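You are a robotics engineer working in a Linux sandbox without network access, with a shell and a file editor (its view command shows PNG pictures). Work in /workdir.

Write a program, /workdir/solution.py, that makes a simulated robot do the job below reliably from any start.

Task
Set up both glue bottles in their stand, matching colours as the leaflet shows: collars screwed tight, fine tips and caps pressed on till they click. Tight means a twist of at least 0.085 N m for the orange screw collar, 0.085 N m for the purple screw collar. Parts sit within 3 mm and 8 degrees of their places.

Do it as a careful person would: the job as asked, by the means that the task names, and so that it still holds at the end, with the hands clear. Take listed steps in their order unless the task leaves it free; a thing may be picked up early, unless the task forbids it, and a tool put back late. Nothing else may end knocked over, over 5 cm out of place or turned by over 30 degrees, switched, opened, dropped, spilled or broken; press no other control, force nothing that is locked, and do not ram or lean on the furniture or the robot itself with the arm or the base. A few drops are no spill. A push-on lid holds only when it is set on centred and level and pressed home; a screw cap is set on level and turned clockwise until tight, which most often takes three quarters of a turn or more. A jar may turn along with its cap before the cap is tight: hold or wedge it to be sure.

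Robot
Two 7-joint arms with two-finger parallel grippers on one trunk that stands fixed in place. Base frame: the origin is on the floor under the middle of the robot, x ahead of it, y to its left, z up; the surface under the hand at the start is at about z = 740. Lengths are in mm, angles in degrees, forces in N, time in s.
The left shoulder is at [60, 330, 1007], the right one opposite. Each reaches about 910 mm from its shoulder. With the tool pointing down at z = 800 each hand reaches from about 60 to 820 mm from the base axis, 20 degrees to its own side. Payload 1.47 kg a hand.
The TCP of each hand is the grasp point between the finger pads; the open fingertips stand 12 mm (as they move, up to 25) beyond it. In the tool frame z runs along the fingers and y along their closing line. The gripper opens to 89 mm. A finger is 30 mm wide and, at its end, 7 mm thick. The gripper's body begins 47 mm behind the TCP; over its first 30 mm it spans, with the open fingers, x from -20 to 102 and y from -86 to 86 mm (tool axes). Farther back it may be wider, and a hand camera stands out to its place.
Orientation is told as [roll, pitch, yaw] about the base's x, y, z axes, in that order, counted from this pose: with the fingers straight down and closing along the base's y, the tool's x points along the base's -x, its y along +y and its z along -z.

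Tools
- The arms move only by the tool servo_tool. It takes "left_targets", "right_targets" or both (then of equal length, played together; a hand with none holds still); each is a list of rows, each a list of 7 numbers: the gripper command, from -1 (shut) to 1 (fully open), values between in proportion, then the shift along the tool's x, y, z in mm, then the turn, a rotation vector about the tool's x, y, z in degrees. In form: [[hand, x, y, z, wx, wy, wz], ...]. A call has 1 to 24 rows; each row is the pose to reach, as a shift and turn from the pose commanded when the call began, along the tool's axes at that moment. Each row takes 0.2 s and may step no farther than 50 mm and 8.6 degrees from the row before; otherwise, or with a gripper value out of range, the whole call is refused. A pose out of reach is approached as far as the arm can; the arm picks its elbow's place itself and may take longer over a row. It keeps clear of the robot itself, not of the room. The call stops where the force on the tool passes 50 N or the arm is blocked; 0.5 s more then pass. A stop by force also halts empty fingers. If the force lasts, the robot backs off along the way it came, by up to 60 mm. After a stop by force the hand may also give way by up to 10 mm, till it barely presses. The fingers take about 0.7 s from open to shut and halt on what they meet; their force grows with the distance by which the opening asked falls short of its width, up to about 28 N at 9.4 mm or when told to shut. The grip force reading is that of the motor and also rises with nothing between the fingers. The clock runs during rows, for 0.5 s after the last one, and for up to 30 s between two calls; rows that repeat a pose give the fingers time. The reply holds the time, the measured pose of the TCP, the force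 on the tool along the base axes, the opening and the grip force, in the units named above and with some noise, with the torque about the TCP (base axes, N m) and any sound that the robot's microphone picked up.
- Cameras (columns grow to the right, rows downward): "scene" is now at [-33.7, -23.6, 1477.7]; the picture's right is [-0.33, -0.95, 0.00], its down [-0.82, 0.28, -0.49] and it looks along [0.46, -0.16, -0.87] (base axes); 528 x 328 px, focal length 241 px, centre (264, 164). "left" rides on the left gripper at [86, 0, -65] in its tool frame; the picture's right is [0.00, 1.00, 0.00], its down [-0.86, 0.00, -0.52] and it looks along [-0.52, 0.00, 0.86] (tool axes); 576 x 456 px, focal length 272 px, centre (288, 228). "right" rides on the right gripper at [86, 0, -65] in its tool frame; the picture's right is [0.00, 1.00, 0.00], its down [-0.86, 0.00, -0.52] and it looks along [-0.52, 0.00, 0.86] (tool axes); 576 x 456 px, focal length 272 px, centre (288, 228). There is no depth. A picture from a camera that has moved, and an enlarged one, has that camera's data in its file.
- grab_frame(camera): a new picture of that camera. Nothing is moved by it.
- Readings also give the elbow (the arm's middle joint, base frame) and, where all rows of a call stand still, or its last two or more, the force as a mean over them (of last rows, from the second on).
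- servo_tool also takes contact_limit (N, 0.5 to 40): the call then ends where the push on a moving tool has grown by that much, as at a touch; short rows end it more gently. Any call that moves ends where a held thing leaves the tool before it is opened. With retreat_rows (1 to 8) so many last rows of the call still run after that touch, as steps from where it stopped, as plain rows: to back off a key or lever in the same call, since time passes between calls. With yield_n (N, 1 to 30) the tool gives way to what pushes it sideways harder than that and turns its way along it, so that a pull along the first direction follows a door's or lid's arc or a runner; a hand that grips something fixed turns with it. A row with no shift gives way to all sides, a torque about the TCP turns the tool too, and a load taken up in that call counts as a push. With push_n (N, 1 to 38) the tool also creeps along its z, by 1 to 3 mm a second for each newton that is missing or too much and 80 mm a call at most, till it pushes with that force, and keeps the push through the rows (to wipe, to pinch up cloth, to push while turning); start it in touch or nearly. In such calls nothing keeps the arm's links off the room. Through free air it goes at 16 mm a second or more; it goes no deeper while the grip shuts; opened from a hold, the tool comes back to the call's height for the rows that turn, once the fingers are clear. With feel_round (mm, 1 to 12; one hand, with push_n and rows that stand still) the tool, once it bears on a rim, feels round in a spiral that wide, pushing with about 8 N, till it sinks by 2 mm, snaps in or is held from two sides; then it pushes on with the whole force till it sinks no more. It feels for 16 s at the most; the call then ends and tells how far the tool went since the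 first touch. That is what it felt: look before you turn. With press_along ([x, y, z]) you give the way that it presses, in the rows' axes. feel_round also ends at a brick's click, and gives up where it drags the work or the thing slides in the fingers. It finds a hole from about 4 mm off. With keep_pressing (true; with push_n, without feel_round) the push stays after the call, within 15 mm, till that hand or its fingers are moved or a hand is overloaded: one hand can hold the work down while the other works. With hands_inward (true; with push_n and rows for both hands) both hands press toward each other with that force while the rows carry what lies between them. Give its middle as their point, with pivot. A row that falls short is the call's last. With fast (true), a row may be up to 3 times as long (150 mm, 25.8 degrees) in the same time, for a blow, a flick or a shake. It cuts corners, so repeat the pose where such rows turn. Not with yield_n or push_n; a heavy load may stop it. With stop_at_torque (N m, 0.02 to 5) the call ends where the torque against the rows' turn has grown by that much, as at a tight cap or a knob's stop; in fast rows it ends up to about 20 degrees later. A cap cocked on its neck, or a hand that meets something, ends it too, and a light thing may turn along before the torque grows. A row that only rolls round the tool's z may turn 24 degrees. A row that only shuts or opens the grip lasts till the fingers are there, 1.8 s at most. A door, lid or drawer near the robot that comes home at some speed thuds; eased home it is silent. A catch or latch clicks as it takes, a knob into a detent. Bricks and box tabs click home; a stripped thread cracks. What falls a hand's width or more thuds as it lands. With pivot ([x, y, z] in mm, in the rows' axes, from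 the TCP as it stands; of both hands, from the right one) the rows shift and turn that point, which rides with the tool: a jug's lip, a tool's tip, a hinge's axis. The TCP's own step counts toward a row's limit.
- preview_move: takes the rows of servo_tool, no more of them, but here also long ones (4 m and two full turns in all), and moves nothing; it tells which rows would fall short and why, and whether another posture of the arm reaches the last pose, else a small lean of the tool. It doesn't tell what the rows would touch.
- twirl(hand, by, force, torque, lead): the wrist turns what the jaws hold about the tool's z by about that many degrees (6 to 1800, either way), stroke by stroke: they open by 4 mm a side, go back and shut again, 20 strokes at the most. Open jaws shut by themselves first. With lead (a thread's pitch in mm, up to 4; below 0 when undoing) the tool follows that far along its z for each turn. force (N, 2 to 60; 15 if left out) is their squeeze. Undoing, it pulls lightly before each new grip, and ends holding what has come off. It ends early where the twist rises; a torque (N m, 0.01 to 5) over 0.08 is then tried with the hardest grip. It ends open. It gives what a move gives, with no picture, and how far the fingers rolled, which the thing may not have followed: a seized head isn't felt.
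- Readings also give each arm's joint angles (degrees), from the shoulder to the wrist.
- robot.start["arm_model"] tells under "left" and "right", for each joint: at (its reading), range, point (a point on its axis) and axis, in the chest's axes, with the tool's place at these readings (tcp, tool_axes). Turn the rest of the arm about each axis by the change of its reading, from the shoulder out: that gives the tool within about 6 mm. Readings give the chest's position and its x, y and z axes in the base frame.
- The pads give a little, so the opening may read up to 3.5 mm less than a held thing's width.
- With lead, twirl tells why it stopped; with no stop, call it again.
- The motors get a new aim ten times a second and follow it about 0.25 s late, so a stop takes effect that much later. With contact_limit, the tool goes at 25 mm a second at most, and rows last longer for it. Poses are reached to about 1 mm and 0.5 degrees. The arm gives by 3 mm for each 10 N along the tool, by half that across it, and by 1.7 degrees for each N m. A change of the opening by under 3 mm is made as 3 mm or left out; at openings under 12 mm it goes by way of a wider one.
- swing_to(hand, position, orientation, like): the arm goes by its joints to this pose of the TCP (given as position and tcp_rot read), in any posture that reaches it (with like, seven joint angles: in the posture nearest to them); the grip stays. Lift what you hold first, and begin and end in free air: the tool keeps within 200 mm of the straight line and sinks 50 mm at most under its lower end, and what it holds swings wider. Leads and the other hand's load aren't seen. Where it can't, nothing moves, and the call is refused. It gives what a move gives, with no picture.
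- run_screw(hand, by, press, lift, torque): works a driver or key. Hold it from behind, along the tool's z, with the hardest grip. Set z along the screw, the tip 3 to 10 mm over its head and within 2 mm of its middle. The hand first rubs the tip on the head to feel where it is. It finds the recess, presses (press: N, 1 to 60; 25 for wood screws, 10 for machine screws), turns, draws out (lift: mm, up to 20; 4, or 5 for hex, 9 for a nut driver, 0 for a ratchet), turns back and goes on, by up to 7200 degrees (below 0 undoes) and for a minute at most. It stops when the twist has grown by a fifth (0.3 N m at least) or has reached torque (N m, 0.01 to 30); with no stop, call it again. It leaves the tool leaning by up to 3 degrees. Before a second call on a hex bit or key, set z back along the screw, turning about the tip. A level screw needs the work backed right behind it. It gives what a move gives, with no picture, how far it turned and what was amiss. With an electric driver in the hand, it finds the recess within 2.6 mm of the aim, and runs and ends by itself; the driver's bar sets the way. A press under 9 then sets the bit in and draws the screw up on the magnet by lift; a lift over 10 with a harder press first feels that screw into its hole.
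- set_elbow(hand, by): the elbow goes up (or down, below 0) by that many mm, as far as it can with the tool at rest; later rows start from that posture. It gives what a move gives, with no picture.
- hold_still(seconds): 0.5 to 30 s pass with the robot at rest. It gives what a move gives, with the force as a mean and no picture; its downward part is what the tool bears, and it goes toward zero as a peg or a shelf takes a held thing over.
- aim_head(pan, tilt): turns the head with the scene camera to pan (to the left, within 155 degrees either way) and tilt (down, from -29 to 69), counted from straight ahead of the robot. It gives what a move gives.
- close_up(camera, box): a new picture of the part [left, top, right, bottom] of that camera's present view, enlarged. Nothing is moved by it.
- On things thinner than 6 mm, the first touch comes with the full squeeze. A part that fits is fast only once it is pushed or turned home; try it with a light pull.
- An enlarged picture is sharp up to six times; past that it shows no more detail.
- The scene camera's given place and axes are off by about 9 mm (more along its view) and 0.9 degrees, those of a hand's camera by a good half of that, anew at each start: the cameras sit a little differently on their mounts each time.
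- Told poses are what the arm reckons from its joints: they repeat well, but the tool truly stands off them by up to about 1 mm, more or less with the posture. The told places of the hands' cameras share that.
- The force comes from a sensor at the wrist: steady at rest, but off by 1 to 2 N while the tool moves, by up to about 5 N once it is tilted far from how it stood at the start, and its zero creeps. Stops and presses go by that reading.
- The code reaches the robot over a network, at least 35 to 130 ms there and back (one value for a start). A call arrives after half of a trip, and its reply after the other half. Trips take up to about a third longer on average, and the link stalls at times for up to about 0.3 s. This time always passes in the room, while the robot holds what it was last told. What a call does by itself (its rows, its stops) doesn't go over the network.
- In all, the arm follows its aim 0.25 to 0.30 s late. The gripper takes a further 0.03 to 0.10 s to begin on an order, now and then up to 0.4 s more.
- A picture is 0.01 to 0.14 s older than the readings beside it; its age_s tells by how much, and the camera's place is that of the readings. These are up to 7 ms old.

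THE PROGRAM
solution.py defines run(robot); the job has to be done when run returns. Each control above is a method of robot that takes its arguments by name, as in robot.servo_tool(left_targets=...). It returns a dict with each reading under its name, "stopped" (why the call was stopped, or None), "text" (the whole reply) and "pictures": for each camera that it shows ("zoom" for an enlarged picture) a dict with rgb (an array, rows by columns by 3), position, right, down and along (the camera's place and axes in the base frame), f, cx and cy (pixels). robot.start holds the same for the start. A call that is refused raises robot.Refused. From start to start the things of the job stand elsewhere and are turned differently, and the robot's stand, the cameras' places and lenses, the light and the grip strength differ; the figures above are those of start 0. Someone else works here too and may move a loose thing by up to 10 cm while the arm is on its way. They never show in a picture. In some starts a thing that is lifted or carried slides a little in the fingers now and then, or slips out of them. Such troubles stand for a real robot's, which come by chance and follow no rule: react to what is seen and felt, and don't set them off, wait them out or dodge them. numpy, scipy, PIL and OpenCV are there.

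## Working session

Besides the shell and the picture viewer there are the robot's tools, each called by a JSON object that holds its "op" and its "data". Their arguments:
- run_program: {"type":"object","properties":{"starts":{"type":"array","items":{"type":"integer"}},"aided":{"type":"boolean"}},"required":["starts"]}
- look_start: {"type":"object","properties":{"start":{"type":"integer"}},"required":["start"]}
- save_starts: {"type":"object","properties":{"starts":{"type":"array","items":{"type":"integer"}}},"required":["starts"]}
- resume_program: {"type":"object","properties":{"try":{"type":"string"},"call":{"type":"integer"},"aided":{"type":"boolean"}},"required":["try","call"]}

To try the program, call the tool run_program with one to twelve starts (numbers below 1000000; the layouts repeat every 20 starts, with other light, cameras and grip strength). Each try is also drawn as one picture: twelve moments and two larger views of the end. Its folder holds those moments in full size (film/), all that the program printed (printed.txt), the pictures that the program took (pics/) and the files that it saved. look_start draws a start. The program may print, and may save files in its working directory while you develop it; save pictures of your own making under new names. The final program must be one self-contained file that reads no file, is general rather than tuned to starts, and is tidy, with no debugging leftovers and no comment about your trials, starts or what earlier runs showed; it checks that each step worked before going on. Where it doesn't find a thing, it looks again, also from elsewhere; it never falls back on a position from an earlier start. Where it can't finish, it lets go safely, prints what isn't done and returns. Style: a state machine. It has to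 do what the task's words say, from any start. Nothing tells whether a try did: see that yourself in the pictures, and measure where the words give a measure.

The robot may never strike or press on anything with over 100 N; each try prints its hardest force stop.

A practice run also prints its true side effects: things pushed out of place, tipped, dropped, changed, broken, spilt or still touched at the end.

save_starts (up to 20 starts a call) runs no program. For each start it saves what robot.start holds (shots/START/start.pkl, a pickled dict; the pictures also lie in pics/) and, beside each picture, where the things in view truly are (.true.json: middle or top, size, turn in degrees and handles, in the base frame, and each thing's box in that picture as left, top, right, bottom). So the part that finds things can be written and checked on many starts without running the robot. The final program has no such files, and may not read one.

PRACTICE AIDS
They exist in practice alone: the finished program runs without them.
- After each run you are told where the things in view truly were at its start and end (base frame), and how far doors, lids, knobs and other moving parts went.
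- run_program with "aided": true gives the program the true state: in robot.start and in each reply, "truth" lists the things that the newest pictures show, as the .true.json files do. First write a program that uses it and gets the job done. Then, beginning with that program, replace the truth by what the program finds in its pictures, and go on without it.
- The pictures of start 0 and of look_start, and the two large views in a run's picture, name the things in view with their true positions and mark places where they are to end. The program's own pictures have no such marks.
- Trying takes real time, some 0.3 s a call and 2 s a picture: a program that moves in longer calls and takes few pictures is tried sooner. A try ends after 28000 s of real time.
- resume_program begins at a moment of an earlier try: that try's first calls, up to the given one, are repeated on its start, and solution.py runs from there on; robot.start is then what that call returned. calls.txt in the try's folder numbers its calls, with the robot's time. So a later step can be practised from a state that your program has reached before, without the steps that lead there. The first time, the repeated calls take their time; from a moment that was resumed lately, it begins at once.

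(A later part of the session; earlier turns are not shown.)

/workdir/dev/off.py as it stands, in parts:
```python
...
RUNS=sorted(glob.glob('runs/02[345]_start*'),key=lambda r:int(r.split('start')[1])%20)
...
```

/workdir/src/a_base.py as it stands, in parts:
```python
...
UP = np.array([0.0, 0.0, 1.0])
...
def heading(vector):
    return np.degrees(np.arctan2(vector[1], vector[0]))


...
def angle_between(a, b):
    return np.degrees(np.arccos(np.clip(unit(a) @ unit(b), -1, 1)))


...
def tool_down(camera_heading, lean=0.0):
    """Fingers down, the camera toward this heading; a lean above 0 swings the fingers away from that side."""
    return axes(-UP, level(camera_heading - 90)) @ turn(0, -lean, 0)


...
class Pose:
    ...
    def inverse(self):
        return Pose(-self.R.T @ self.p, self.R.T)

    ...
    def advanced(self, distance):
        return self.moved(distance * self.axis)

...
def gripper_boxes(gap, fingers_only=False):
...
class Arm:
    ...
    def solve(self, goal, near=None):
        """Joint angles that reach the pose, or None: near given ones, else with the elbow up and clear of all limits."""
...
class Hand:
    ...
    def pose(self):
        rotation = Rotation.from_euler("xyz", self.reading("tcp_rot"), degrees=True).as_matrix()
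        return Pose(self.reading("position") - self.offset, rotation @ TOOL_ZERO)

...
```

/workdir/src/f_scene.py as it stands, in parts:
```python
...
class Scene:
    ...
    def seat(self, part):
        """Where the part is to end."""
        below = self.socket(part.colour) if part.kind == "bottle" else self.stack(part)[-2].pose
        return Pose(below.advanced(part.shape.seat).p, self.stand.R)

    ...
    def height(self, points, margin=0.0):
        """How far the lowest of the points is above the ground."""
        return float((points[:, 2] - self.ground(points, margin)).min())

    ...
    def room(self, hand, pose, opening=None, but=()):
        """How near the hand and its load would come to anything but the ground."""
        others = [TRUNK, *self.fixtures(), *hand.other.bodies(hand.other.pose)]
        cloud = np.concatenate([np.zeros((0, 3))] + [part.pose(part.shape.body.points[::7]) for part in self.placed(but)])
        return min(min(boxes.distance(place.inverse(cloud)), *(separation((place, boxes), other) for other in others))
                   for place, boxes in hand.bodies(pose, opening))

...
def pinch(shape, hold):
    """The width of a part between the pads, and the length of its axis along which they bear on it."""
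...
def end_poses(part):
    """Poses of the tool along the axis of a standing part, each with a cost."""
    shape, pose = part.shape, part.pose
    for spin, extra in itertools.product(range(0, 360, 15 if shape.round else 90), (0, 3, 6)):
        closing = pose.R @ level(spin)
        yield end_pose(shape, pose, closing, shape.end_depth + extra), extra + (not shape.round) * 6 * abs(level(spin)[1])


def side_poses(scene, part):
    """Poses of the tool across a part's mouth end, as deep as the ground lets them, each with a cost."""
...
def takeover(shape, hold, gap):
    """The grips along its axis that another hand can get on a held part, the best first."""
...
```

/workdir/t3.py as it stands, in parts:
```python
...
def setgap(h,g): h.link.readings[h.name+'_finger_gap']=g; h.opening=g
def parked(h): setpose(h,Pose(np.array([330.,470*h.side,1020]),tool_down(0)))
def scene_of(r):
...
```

```bash
cd /workdir && cat > t4.py <<'E'
__name__='x'
exec(open('t3.py').read())
def why(tag,key):
    r=[r for r in RUNS if r.endswith(tag)][0]; sc,hands=scene_of(r)
    for p in sc.parts.values():
        if (p.colour,p.kind)==key: break
        p.pose=sc.seat(p); p.fitted=True
    for h in hands: parked(h); setgap(h,89)
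    print('==',tag,p,p.middle,'stand-frame',sc.stand.inverse(p.middle),'axis',p.pose.axis)
    poses=([*end_poses(p)] if p.pose.tilt<40 else [])+[*side_poses(sc,p)]
    n=0
    for tool,cost in sorted(poses,key=lambda x:x[1]):
        hold=tool.inverse@p.pose; w,l=pinch(p.shape,hold)
        if l<3: continue
        fl=[sc.height(tool(gripper_boxes(round(g)).points),2) for g in (w,w+8,w+14)]
        print('  c%.0f lean%.0f hd%.0f w%.1f L%.1f floor'%(cost,angle_between(tool.axis,-UP),heading(tool.R[:,0]),w,l),np.array(fl),'room %.1f'%min(sc.room(h,tool,w+8,[p]) for h in hands),[h.arm.solve(tool) is not None for h in hands],[h.arm.solve(tool.advanced(-80)) is not None for h in hands],'take',next(takeover(p.shape,hold,w),None) is not None)
        n+=1
        if n>7: break
for a in [('_start0',('purple','collar')),('_start0',('purple','tip')),('start44',('orange','cap')),('_start5',('purple','cap')),('start27',('orange','tip')),('start27',('orange','cap')),('start32',('purple','tip')),('start36',('purple','collar')),('start39',('orange','tip')),('start39',('orange','cap'))]: why(*a)
sc,hands=scene_of(RUNS[0]); h=hands[1]
for st in (150,200,250,300,350):
    for z in (770,850,950):
        goal=Pose(np.array([60+st,-330,z]),tool_down(0)); print(st,z,h.arm.solve(goal,np.array([0,0,0,140,0,30,0.])))
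E
python3 t4.py
```

```text
== _start0 purple collar [ 324.03 -398.81  752.64] stand-frame [-104.98 -329.    -24.8 ] axis [-0.01 -0.01  1.  ]
  c0 lean1 hd89 w24.6 L10.0 floor [2.79 3.27 3.63] room 0.0 [False, False] [False, True] take False
  c0 lean1 hd104 w24.7 L10.0 floor [2.81 3.28 3.63] room 0.0 [False, False] [False, True] take False
  c0 lean1 hd119 w24.7 L10.0 floor [2.85 3.32 3.67] room 0.0 [False, False] [False, True] take False
  c0 lean1 hd134 w24.6 L10.0 floor [2.85 3.32 3.67] room 0.0 [False, False] [False, True] take False
  c0 lean1 hd149 w24.7 L10.0 floor [2.81 3.28 3.63] room 0.0 [False, False] [False, False] take False
  c0 lean1 hd164 w24.7 L10.0 floor [2.79 3.27 3.63] room 0.0 [False, False] [False, False] take False
  c0 lean1 hd179 w24.6 L10.0 floor [2.8  3.3  3.67] room 0.0 [False, False] [False, False] take False
  c0 lean1 hd-166 w24.7 L10.0 floor [2.84 3.35 3.73] room 0.0 [False, False] [False, True] take False
== _start0 purple tip [247.67  44.39 747.65] stand-frame [-182.43  114.02  -29.78] axis [-0.43 -0.9   0.03]
  c32 lean25 hd64 w9.3 L5.5 floor [ 3.47 -0.9  -0.9 ] room 0.0 [True, False] [True, False] take False
  c32 lean45 hd64 w13.9 L3.5 floor [ 2.61 -4.7  -4.56] room 0.0 [True, False] [True, False] take False
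  c34 lean45 hd64 w13.9 L3.5 floor [ 2.66 -4.64 -4.5 ] room 0.0 [True, False] [True, False] take False
  c36 lean25 hd-116 w9.3 L5.5 floor [ 3.47 -0.9  -0.9 ] room 0.0 [True, False] [True, False] take False
  c38 lean45 hd64 w13.9 L5.5 floor [ 0.9  -6.41 -6.27] room 0.0 [True, False] [True, False] take False
  c40 lean45 hd64 w9.3 L3.5 floor [ 4.53  2.84 -4.47] room 0.0 [True, False] [True, False] take False
== start44 orange cap [ 464.99 -143.18  756.5 ] stand-frame [ -15.1  -122.79  -20.55] axis [-0.19  0.98 -0.01]
  c10 lean0 hd-79 w15.0 L9.0 floor [0.9  0.9  1.17] room 0.7 [True, True] [True, True] take True
  c12 lean0 hd-79 w15.0 L7.5 floor [0.9  0.9  1.17] room 0.7 [True, True] [True, True] take True
  c12 lean0 hd-79 w15.0 L9.0 floor [3.52 3.52 3.79] room 0.7 [True, True] [True, True] take True
  c12 lean0 hd-79 w15.0 L11.0 floor [0.9  0.9  1.17] room 0.7 [True, True] [True, True] take True
  c14 lean0 hd-79 w15.0 L7.5 floor [3.54 3.54 3.8 ] room 0.7 [True, True] [True, True] take True
  c14 lean0 hd-79 w15.0 L11.0 floor [3.5  3.5  3.77] room 0.7 [True, True] [True, True] take True
  c14 lean0 hd101 w15.0 L9.0 floor [0.9  0.9  1.17] room 0.0 [True, True] [True, True] take True
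  c15 lean12 hd-79 w15.0 L8.0 floor [0.9  0.9  1.16] room 0.7 [True, True] [True, True] take True
== _start5 purple cap [344.97 191.23 747.48] stand-frame [-184.84   61.69  -29.5 ] axis [-0.21 -0.98  0.  ]
  c25 lean25 hd78 w15.0 L6.0 floor [ 3.61 -5.12 -4.88] room 40.0 [True, False] [True, True] take False
  c29 lean25 hd78 w15.0 L13.0 floor [ 0.9  -7.83 -7.59] room 40.0 [True, False] [True, True] take False
  c29 lean25 hd-102 w15.0 L6.0 floor [ 3.61 -5.12 -4.88] room 40.0 [True, False] [True, True] take False
  c30 lean45 hd78 w15.0 L5.5 floor [ 0.9  -6.41 -6.22] room 40.0 [True, True] [True, True] take False
  c31 lean25 hd78 w15.0 L6.0 floor [ 3.61 -5.12 -4.88] room 40.0 [True, False] [True, True] take False
  c32 lean45 hd78 w15.0 L3.5 floor [ 2.98 -4.33 -4.14] room 40.0 [True, True] [True, True] take False
  c32 lean45 hd78 w15.0 L7.5 floor [ 0.9  -6.41 -6.22] room 40.0 [True, True] [True, True] take False
  c33 lean45 hd78 w15.0 L3.5 floor [ 2.98 -4.33 -4.14] room 40.0 [True, True] [True, True] take False
== start27 orange tip [257.78 269.24 747.89] stand-frame [-172.14  138.93  -29.17] axis [ 0.4  -0.9   0.14]
== start27 orange cap [ 315.44 -186.24  747.97] stand-frame [-114.53 -316.55  -29.09] axis [-0.68 -0.74  0.03]
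  c23 lean12 hd47 w15.0 L3.0 floor [ 0.9  -1.25 -0.99] room 40.0 [True, False] [True, False] take True
  c23 lean12 hd47 w15.0 L3.0 floor [ 0.9  -1.25 -0.99] room 40.0 [True, False] [True, False] take True
  c24 lean25 hd47 w15.0 L5.5 floor [ 3.82 -0.55 -0.31] room 40.0 [True, False] [True, False] take True
  c24 lean25 hd47 w15.0 L9.0 floor [ 0.9  -3.47 -3.23] room 40.0 [True, False] [True, False] take True
  c26 lean25 hd47 w15.0 L5.5 floor [ 3.87 -0.49 -0.25] room 40.0 [True, False] [True, False] take False
  c27 lean12 hd-133 w15.0 L3.0 floor [ 0.9  -1.25 -0.99] room 40.0 [True, False] [True, False] take True
  c27 lean12 hd-133 w15.0 L3.0 floor [ 0.9  -1.25 -0.99] room 40.0 [True, False] [True, False] take False
  c28 lean25 hd-133 w15.0 L5.5 floor [ 3.82 -0.55 -0.31] room 40.0 [True, False] [True, False] take False
== start32 purple tip [ 451.4  -200.76  756.64] stand-frame [ -78.49 -181.    -20.86] axis [-0.57 -0.82  0.02]
  c10 lean0 hd55 w13.9 L7.5 floor [0.9 0.9 1.1] room 0.0 [True, True] [True, True] take True
  c12 lean0 hd55 w13.9 L6.0 floor [0.9 0.9 1.1] room 0.0 [True, True] [True, True] take True
  c12 lean0 hd55 w13.9 L7.5 floor [3.08 3.08 3.28] room 0.0 [True, True] [True, True] take True
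  c12 lean0 hd55 w13.9 L9.5 floor [0.9 0.9 1.1] room 0.0 [True, True] [True, True] take True
  c14 lean0 hd55 w13.9 L6.0 floor [3.05 3.05 3.25] room 0.0 [True, True] [True, True] take True
  c14 lean0 hd55 w13.9 L9.5 floor [3.12 3.12 3.32] room 0.0 [True, True] [True, True] take True
  c14 lean0 hd-125 w13.9 L7.5 floor [0.9 0.9 1.1] room 0.0 [True, True] [True, True] take True
  c16 lean0 hd-125 w13.9 L6.0 floor [0.9 0.9 1.1] room 0.0 [True, True] [True, True] take True
== start36 purple collar [301.21  45.92 755.68] stand-frame [-178.58   15.82  -21.19] axis [-0.37  0.02  0.93]
  c0 lean22 hd89 w24.6 L10.0 floor [ 0.06 -0.94 -1.69] room 0.0 [True, True] [False, True] take False
  c0 lean22 hd103 w24.7 L10.0 floor [-1.14 -2.08 -2.79] room 0.0 [True, True] [False, True] take False
  c0 lean22 hd117 w24.7 L10.0 floor [-1.76 -2.54 -3.13] room 0.0 [True, True] [True, True] take False
  c0 lean22 hd132 w24.6 L10.0 floor [-1.75 -2.29 -2.69] room 0.0 [True, True] [True, True] take False
  c0 lean22 hd147 w24.7 L10.0 floor [-1.11 -1.33 -1.5 ] room 0.0 [True, True] [True, True] take False
  c0 lean22 hd163 w24.7 L10.0 floor [0.12 0.26 0.36] room 0.0 [True, True] [True, True] take False
  c0 lean22 hd179 w24.6 L10.0 floor [1.52 1.98 2.33] room 0.0 [True, True] [True, True] take False
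  c0 lean22 hd-165 w24.7 L10.0 floor [-0.13 -0.05  0.01] room 0.0 [True, True] [True, True] take False
== start39 orange tip [420.86 233.37 755.98] stand-frame [ -9.24 253.62 -20.91] axis [-0.97 -0.23  0.01]
  c10 lean0 hd13 w13.9 L7.5 floor [0.9 0.9 1.1] room 0.3 [True, True] [True, True] take True
  c12 lean0 hd13 w13.9 L6.0 floor [0.9 0.9 1.1] room 0.3 [True, True] [True, True] take True
  c12 lean0 hd13 w13.9 L7.5 floor [3.05 3.05 3.25] room 0.3 [True, True] [True, True] take True
  c12 lean0 hd13 w13.9 L9.5 floor [0.9 0.9 1.1] room 0.3 [True, True] [True, True] take True
  c14 lean0 hd13 w13.9 L6.0 floor [3.02 3.02 3.22] room 0.3 [True, True] [True, True] take True
  c14 lean0 hd13 w13.9 L9.5 floor [3.08 3.08 3.28] room 0.3 [True, True] [True, True] take True
  c14 lean0 hd-167 w13.9 L7.5 floor [0.9 0.9 1.1] room 0.3 [True, True] [True, True] take True
  c16 lean0 hd-167 w13.9 L6.0 floor [0.9 0.9 1.1] room 0.3 [True, True] [True, True] take True
== start39 orange cap [ 212.91 -149.5   747.27] stand-frame [-216.86 -129.42  -29.62] axis [ 0.62  0.78 -0.02]
  c10 lean0 hd-129 w15.0 L9.0 floor [0.9  0.9  1.17] room 0.0 [True, False] [True, False] take True
  c12 lean0 hd-129 w15.0 L7.5 floor [0.9  0.9  1.17] room 0.0 [True, False] [True, False] take True
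  c12 lean0 hd-129 w15.0 L9.0 floor [3.55 3.55 3.81] room 0.0 [True, False] [True, False] take True
  c12 lean0 hd-129 w15.0 L11.0 floor [0.9  0.9  1.17] room 0.0 [True, False] [True, False] take True
  c14 lean0 hd-129 w15.0 L7.5 floor [3.58 3.58 3.84] room 0.0 [True, False] [True, False] take True
  c14 lean0 hd-129 w15.0 L11.0 floor [3.5  3.5  3.77] room 0.0 [True, False] [True, False] take True
  c14 lean0 hd51 w15.0 L9.0 floor [0.9  0.9  1.17] room 0.0 [True, False] [True, False] take True
  c15 lean12 hd-129 w15.0 L8.0 floor [0.9  0.9  1.16] room 0.0 [True, False] [True, False] take True
150 770 None
150 850 None
150 950 [ -0.03 -75.64   0.   167.52   0.01  88.12  -0.01]
200 770 None
200 850 [ -0.02 -53.24   0.   177.29   0.    55.94  -0.01]
200 950 [ -0.02 -59.93   0.   163.07   0.    76.85  -0.01]
250 770 [ -0.02 -15.78   0.   173.2    0.    22.58  -0.01]
250 850 [ -0.02 -35.76   0.   169.09   0.    46.67  -0.01]
250 950 [ -0.02 -45.77   0.   157.07   0.    68.7   -0.01]
300 770 [ -0.02  -5.97   0.   163.57   0.    22.4   -0.01]
300 850 [ -0.02 -22.59   0.   160.24   0.    42.35  -0.01]
300 950 [ -0.02 -33.31   0.   149.89   0.01  63.42  -0.01]
350 770 [ -0.02   2.15   0.   153.78   0.01  24.08  -0.01]
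350 850 [ -0.02 -11.93   0.   150.95   0.01  40.98  -0.01]
350 950 [ -0.02 -22.24   0.   141.76   0.01  60.48  -0.01]
```

```bash
cd /workdir && ls -la . src dev && wc -l src/*.py && cat src/a_base.py
```

```text
.:
total 88
drwxr-xr-x  9 agent agent  4096 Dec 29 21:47 .
drwxr-xr-x 22 root  root   4096 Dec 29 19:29 ..
drwxr-xr-x  2 agent agent  4096 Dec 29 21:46 dev
-rw-r--r--  1 agent agent   469 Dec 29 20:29 lg.py
-rw-r--r--  1 agent agent   608 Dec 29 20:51 lg2.py
-rw-r--r--  1 agent agent   493 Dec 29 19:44 m.py
-rw-r--r--  1 agent agent   487 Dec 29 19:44 mont.py
drwxr-xr-x  2 agent agent  4096 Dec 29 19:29 pics
drwxr-xr-x 45 agent agent  4096 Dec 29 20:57 runs
drwxr-xr-x 22 agent agent  4096 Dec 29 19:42 shots
-rw-r--r--  1 agent agent 13769 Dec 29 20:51 solution.py
drwxr-xr-x  2 agent agent  4096 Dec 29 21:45 src
drwxr-xr-x  3 agent agent  4096 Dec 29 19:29 start0
-rw-r--r--  1 agent agent   627 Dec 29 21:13 t1.py
-rw-r--r--  1 agent agent   935 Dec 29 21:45 t2.py
-rw-r--r--  1 agent agent  1864 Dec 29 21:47 t3.py
-rw-r--r--  1 agent agent  1600 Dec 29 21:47 t4.py
-rw-r--r--  1 agent agent   766 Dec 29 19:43 tab.py
drwxr-xr-x  2 agent agent  4096 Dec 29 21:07 v

dev:
total 132
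drwxr-xr-x 2 agent agent  4096 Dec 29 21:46 .
drwxr-xr-x 9 agent agent  4096 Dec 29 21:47 ..
-rw-r--r-- 1 agent agent  8589 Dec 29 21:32 cal.pkl
-rw-r--r-- 1 agent agent  2709 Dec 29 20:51 collect1.py
-rw-r--r-- 1 agent agent  1903 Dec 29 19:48 e1.py
-rw-r--r-- 1 agent agent  2052 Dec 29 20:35 e10.py
-rw-r--r-- 1 agent agent  1047 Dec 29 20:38 e11.py
-rw-r--r-- 1 agent agent   484 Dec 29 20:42 e12.py
-rw-r--r-- 1 agent agent  2166 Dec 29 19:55 e2.py
-rw-r--r-- 1 agent agent   829 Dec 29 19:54 e3.py
-rw-r--r-- 1 agent agent  1117 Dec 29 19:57 e4.py
-rw-r--r-- 1 agent agent   803 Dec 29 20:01 e5.py
-rw-r--r-- 1 agent agent  1231 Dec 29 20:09 e6.py
-rw-r--r-- 1 agent agent  1230 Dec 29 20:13 e7.py
-rw-r--r-- 1 agent agent  1858 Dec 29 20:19 e8.py
-rw-r--r-- 1 agent agent  1109 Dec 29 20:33 e9.py
-rw-r--r-- 1 agent agent    98 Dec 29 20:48 hook_common.py
-rw-r--r-- 1 agent agent  2472 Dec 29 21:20 off.py
-rw-r--r-- 1 agent agent 35066 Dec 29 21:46 scenes.pkl
-rw-r--r-- 1 agent agent  1984 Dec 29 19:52 x_bot.py
-rw-r--r-- 1 agent agent  3331 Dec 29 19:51 x_cal.py
-rw-r--r-- 1 agent agent  3496 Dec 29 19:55 x_core.py
-rw-r--r-- 1 agent agent  3497 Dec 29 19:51 x_geo.py

src:
total 104
drwxr-xr-x 2 agent agent  4096 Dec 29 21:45 .
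drwxr-xr-x 9 agent agent  4096 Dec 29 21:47 ..
-rw-r--r-- 1 agent agent 12748 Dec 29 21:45 a_base.py
-rw-r--r-- 1 agent agent  3901 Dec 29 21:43 b_view.py
-rw-r--r-- 1 agent agent  6997 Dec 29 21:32 c_stand.py
-rw-r--r-- 1 agent agent  2596 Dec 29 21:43 d_leaflet.py
-rw-r--r-- 1 agent agent 12759 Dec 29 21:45 e_parts.py
-rw-r--r-- 1 agent agent 18114 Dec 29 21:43 f_scene.py
-rw-r--r-- 1 agent agent  6273 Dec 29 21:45 g_find.py
-rw-r--r-- 1 agent agent 19873 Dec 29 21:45 h_job.py
  325 src/a_base.py
   79 src/b_view.py
  133 src/c_stand.py
   47 src/d_leaflet.py
  232 src/e_parts.py
  355 src/f_scene.py
  116 src/g_find.py
  428 src/h_job.py
 1715 total
"""Set up two glue bottles: stand them in their sockets, screw the collars tight, press tips and caps on.

Lengths are in mm, angles in degrees, forces in N and torques in N m.  A part's frame has its origin in
the middle of its mouth (a bottle's: of its base) and its z along its axis, upward once it is fitted.
"""
import itertools
from contextlib import suppress
from dataclasses import dataclass, replace
from enum import Enum, auto
from functools import cached_property, lru_cache

import cv2
import numpy as np
from scipy.linalg import block_diag
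from scipy.optimize import least_squares
from scipy.spatial.transform import Rotation

UP = np.array([0.0, 0.0, 1.0])
TABLE = 740.0
COLOURS = ("orange", "purple")
KINDS = ("bottle", "collar", "tip", "cap")


class Trouble(Exception):
    """A step did not work; the state machine recovers and tries it again."""


# ---------------------------------------------------------------------------------------------- geometry

def turn(*vector):
    """The rotation matrix of a rotation vector."""
    return cv2.Rodrigues(np.radians(np.array(vector, float)))[0]


def turn_of(matrix):
    """The rotation vector of a rotation matrix."""
    return Rotation.from_matrix(matrix).as_rotvec(degrees=True)


def unit(vector):
    vector = np.asarray(vector, float)
    return vector / np.maximum(np.linalg.norm(vector, axis=-1, keepdims=True), 1e-9)


def wrap(angle, period=360.0):
    return (angle + period / 2) % period - period / 2


def heading(vector):
    return np.degrees(np.arctan2(vector[1], vector[0]))


def level(angle):
    """The level unit vector with this heading."""
    return np.array([np.cos(np.radians(angle)), np.sin(np.radians(angle)), 0.0])


def angle_between(a, b):
    return np.degrees(np.arccos(np.clip(unit(a) @ unit(b), -1, 1)))


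def axes(z, y):
    """A rotation matrix with this z axis and its y axis as near to y as can be."""
    z = unit(z)
    x = unit(np.cross(y, z))
    return np.column_stack([x, np.cross(z, x), z])


def tool_down(camera_heading, lean=0.0):
    """Fingers down, the camera toward this heading; a lean above 0 swings the fingers away from that side."""
    return axes(-UP, level(camera_heading - 90)) @ turn(0, -lean, 0)


@dataclass(frozen=True)
class Pose:
    p: np.ndarray
    R: np.ndarray

    def __call__(self, points):
        return np.asarray(points, float) @ self.R.T + self.p

    def __matmul__(self, other):
        return Pose(self(other.p), self.R @ other.R)

    @property
    def inverse(self):
        return Pose(-self.R.T @ self.p, self.R.T)

    @property
    def axis(self):
        return self.R[:, 2]

    @property
    def tilt(self):
        return angle_between(self.axis, UP)

    def moved(self, shift):
        return Pose(self.p + shift, self.R)

    def advanced(self, distance):
        return self.moved(distance * self.axis)

    def turned(self, vector, about):
        rotation = turn(*vector)
        return Pose(about + rotation @ (self.p - about), rotation @ self.R)


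class Boxes:
    """Boxes along the axes of one frame, each given as its lowest and its highest corner."""

    def __init__(self, corners):
        self.low, self.high = np.sort(np.array(corners, float), axis=1).transpose(1, 0, 2)

    def distance(self, points, limit=40.0):
        """How near the nearest of the points comes to a box, up to a limit."""
        near = ((points > self.low.min(axis=0) - limit) & (points < self.high.max(axis=0) + limit)).all(axis=1)
        outside = np.maximum(np.maximum(self.low - points[near, None], points[near, None] - self.high), 0)
        return float(np.sqrt(np.einsum("ijk,ijk->ij", outside, outside).min(initial=limit ** 2)))

    def cut(self, eye, points):
        """Which of the lines from the eye to these points pass through a box."""
        way = (points - eye)[:, None]
        way = np.where(abs(way) < 1e-9, 1e-9, way)
        a, b = (self.low - eye) / way, (self.high - eye) / way
        enter, leave = np.minimum(a, b).max(axis=2), np.maximum(a, b).min(axis=2)
        return ((enter < leave) & (enter < 1) & (leave > 0)).any(axis=1)

    @cached_property
    def points(self):
        """Points along the edges of the boxes."""
        edges = [np.linspace(corner, np.where(np.arange(3) == along, high, corner), int((high - low)[along] / 12) + 2)
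                 for low, high in zip(self.low, self.high) for corner in itertools.product(*zip(low, high))
                 for along in range(3) if corner[along] == low[along]]
        return np.unique(np.concatenate(edges), axis=0)


def separation(first, second):
    """The distance between two bodies, each a pose with its boxes."""
    relative = first[0].inverse @ second[0]
    return min(first[1].distance(relative(second[1].points)), second[1].distance(relative.inverse(first[1].points)))


def in_sight(eye, points, bodies):
    """Which of the points none of the bodies hides from the eye."""
    hidden = np.zeros(len(points), bool)
    for pose, boxes in bodies:
        hidden |= boxes.cut(pose.inverse(eye), pose.inverse(points))
    return ~hidden


# ------------------------------------------------------------------------------------------ the grippers

TOOL_ZERO = np.diag([-1.0, 1.0, -1.0])
CAMERA = Pose(np.array([86.3, 0.0, -65.2]), axes([-0.5173, 0, 0.8558], [-0.8558, 0, -0.5173]))
CAMERA_DIP = 58.85
FULL_OPENING = 89.0
FINGER_HALF_WIDTH = 15.5
PAD_SETBACK = 1.5


def finger_reach(gap):
    """How far the fingertips stand beyond the TCP."""
    return float(np.interp(gap, [25, 40, 60, 89], [25, 24, 21, 12]))


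@lru_cache(None)
def gripper_boxes(gap, fingers_only=False):
    inner, end, wide = gap / 2, finger_reach(gap), FINGER_HALF_WIDTH
    links = np.interp(gap, [0, 28, 56, 89], [52, 65, 77, 87])
    finger = [((-wide, inner, end - 47), (wide, inner + 7, end)),
              ((-10, inner + 7, end - 47), (10, inner + 14, end - 10))]
    body = [((-22, -52, -80), (22, 52, -47)), ((-56, -52, -190), (40, 52, -80))]
    if not fingers_only:
        finger += [((-14, inner, -80), (14, (inner + 14 + links) / 2, end - 42)),
                   ((-9, inner, -90), (9, links, end - 56))]
        body += [((40, -20, -125), (113, 20, -60)), ((-45, -45, -330), (45, 45, -190))]
    return Boxes(finger + [np.multiply(box, (1, -1, 1)) for box in finger] + body)


class Arm:
    """The joints of one arm."""

    def __init__(self, model, chest):
        self.home = np.array(model["at"], float)
        self.limits = np.array(model["range"], float)
        self.points = chest(model["point"])
        self.axes = unit(np.array(model["axis"]) @ chest.R.T)
        self.tool = chest @ Pose(np.array(model["tcp"], float), np.array(model["tool_axes"], float).T)

    def forward(self, joints):
        """The tool's pose, and where each joint's axis lies."""
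        p, R, points, directions = np.zeros(3), np.eye(3), [], []
        for point, axis, change in zip(self.points, self.axes, joints - self.home):
            points.append(p + R @ point)
            directions.append(R @ axis)
            R = R @ turn(*axis * change)
            p = points[-1] - R @ point
        return Pose(p, R) @ self.tool, np.array(points), np.array(directions)

    def stretch(self, point):
        return float(np.linalg.norm((point - self.points[0])[:2]))

    def bearing(self, point):
        return heading(point - self.points[0])

    def solve(self, goal, near=None):
        """Joint angles that reach the pose, or None: near given ones, else with the elbow up and clear of all limits."""
        free, margin = [0, 1, 3, 4, 5, 6], 12 if near is None else 0
        if near is None:
            near = np.array([self.bearing(goal.p) * np.sign(self.axes[0, 2]), 0, 0, 115, 0, 65, 0])
            pose, _, directions = self.forward(near)
            near[6] = wrap(heading(goal.R[:, 1]) - heading(pose.R[:, 1])) * np.sign(directions[6, 2])
        joints = np.array(near, float)
        for _ in range(30):
            pose, points, directions = self.forward(joints)
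            error = np.r_[goal.p - pose.p, 200 * np.radians(turn_of(goal.R @ pose.R.T))]
            if np.linalg.norm(error) < 0.3:
                joints = wrap(joints)
                inside = (joints > self.limits[:, 0] + margin) & (joints < self.limits[:, 1] - margin)
                return joints if inside.all() and joints[3] > 16 + margin and joints[5] > margin else None
            jacobian = np.c_[np.cross(directions, pose.p - points), 200 * directions].T[:, free]
            step = np.degrees(np.linalg.solve(jacobian.T @ jacobian + 25 * np.eye(6), jacobian.T @ error))
            joints[free] += step * min(1, 20 / abs(step).max())
        return None


class Link:
    """Calls to the robot, and its latest readings."""

    def __init__(self, robot):
        self.robot = robot
        self.readings = dict(robot.start)

    def __call__(self, control, **arguments):
        try:
            reply = getattr(self.robot, control)(**arguments)
        except self.robot.Refused as refusal:
            raise Trouble(f"{control} was refused: {refusal}") from refusal
        self.readings.update(reply)
        return reply


class Hand:
    """One arm with its gripper and camera.  Poses are in the frame that both hands share."""

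    def __init__(self, link, name):
        start = link.readings
        chest = Pose(np.array(start["chest position"], float), np.array(start["chest axes"], float).T)
        self.link, self.name, self.side = link, name, 1 if name == "left" else -1
        self.arm = Arm(start["arm_model"][name], chest)
        self.mount = CAMERA
        self.offset = np.zeros(3)
        self.wood_tint = 0.3
        self.opening = self.gap
        self.other = None
        self.load = None    # the part that it carries
        self.hold = None    # that part's pose in the tool's frame

    def reading(self, name):
        return np.array(self.link.readings[f"{self.name}_{name}"], float)

    @property
    def pose(self):
        rotation = Rotation.from_euler("xyz", self.reading("tcp_rot"), degrees=True).as_matrix()
        return Pose(self.reading("position") - self.offset, rotation @ TOOL_ZERO)

    @property
    def gap(self):
        return float(self.reading("finger_gap"))

    @property
    def joints(self):
        return self.reading("joint angles")

    @property
    def push(self):
        return float(self.reading("ft_force")[2])

    @property
    def twist(self):
        return float(self.reading("torque")[2])

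    def bodies(self, pose, opening=None):
        """The gripper and its load with the tool at this pose."""
        gripper = pose, gripper_boxes(round(opening or self.gap))
        return [gripper, (pose @ self.hold, self.load.shape.body.box)] if self.load else [gripper]

    def servo(self, rows, **options):
        """Run rows of shift and turn along the tool's axes."""
        command = float(np.clip(2 * self.opening / FULL_OPENING - 1, -1, 1))
        targets = [[command, *map(float, row)] for row in rows]
        return self.link("servo_tool", **{f"{self.name}_targets": targets}, **options)

    def grip(self, opening):
        self.opening = opening
        return self.servo([np.zeros(6)])

    def step_to(self, goal):
        """The row that leads from the present pose to the goal."""
        relative = self.pose.inverse @ goal
        return np.r_[relative.p, turn_of(relative.R)]

    def line(self, goal, pace=35.0, **options):
        """Go straight to the goal by at most pace a row; tells whether something stopped the move."""
        while True:
            way = self.step_to(goal)
            count = int(max(np.ceil(np.linalg.norm(way[:3]) / pace), np.ceil(np.linalg.norm(way[3:]) / 8), 1))
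            reply = self.servo([way * (i + 1) / count for i in range(min(count, 24))], **options)
            if reply["stopped"] or count <= 24:
                return bool(reply["stopped"])
            if np.linalg.norm(self.step_to(goal)) > 0.95 * np.linalg.norm(way):
                raise Trouble(f"the {self.name} arm does not get on")

    def settle(self, goal, within=0.4):
        """Land exactly on the goal: a small hop gets the joints over their friction."""
        for _ in range(4):
            way = self.step_to(goal)
            if np.linalg.norm(way[:2]) < within and abs(way[2]) < 2 * within and np.linalg.norm(way[3:]) < 0.8:
                break
            self.servo([way - [0, 0, 3, 0, 0, 0], way])

    def swing(self, goal, joints):
        orientation = Rotation.from_matrix(goal.R @ TOOL_ZERO).as_euler("xyz", degrees=True)
        return self.link("swing_to", hand=self.name, position=(goal.p + self.offset).tolist(),
                         orientation=orientation.tolist(), like=joints.tolist())
```

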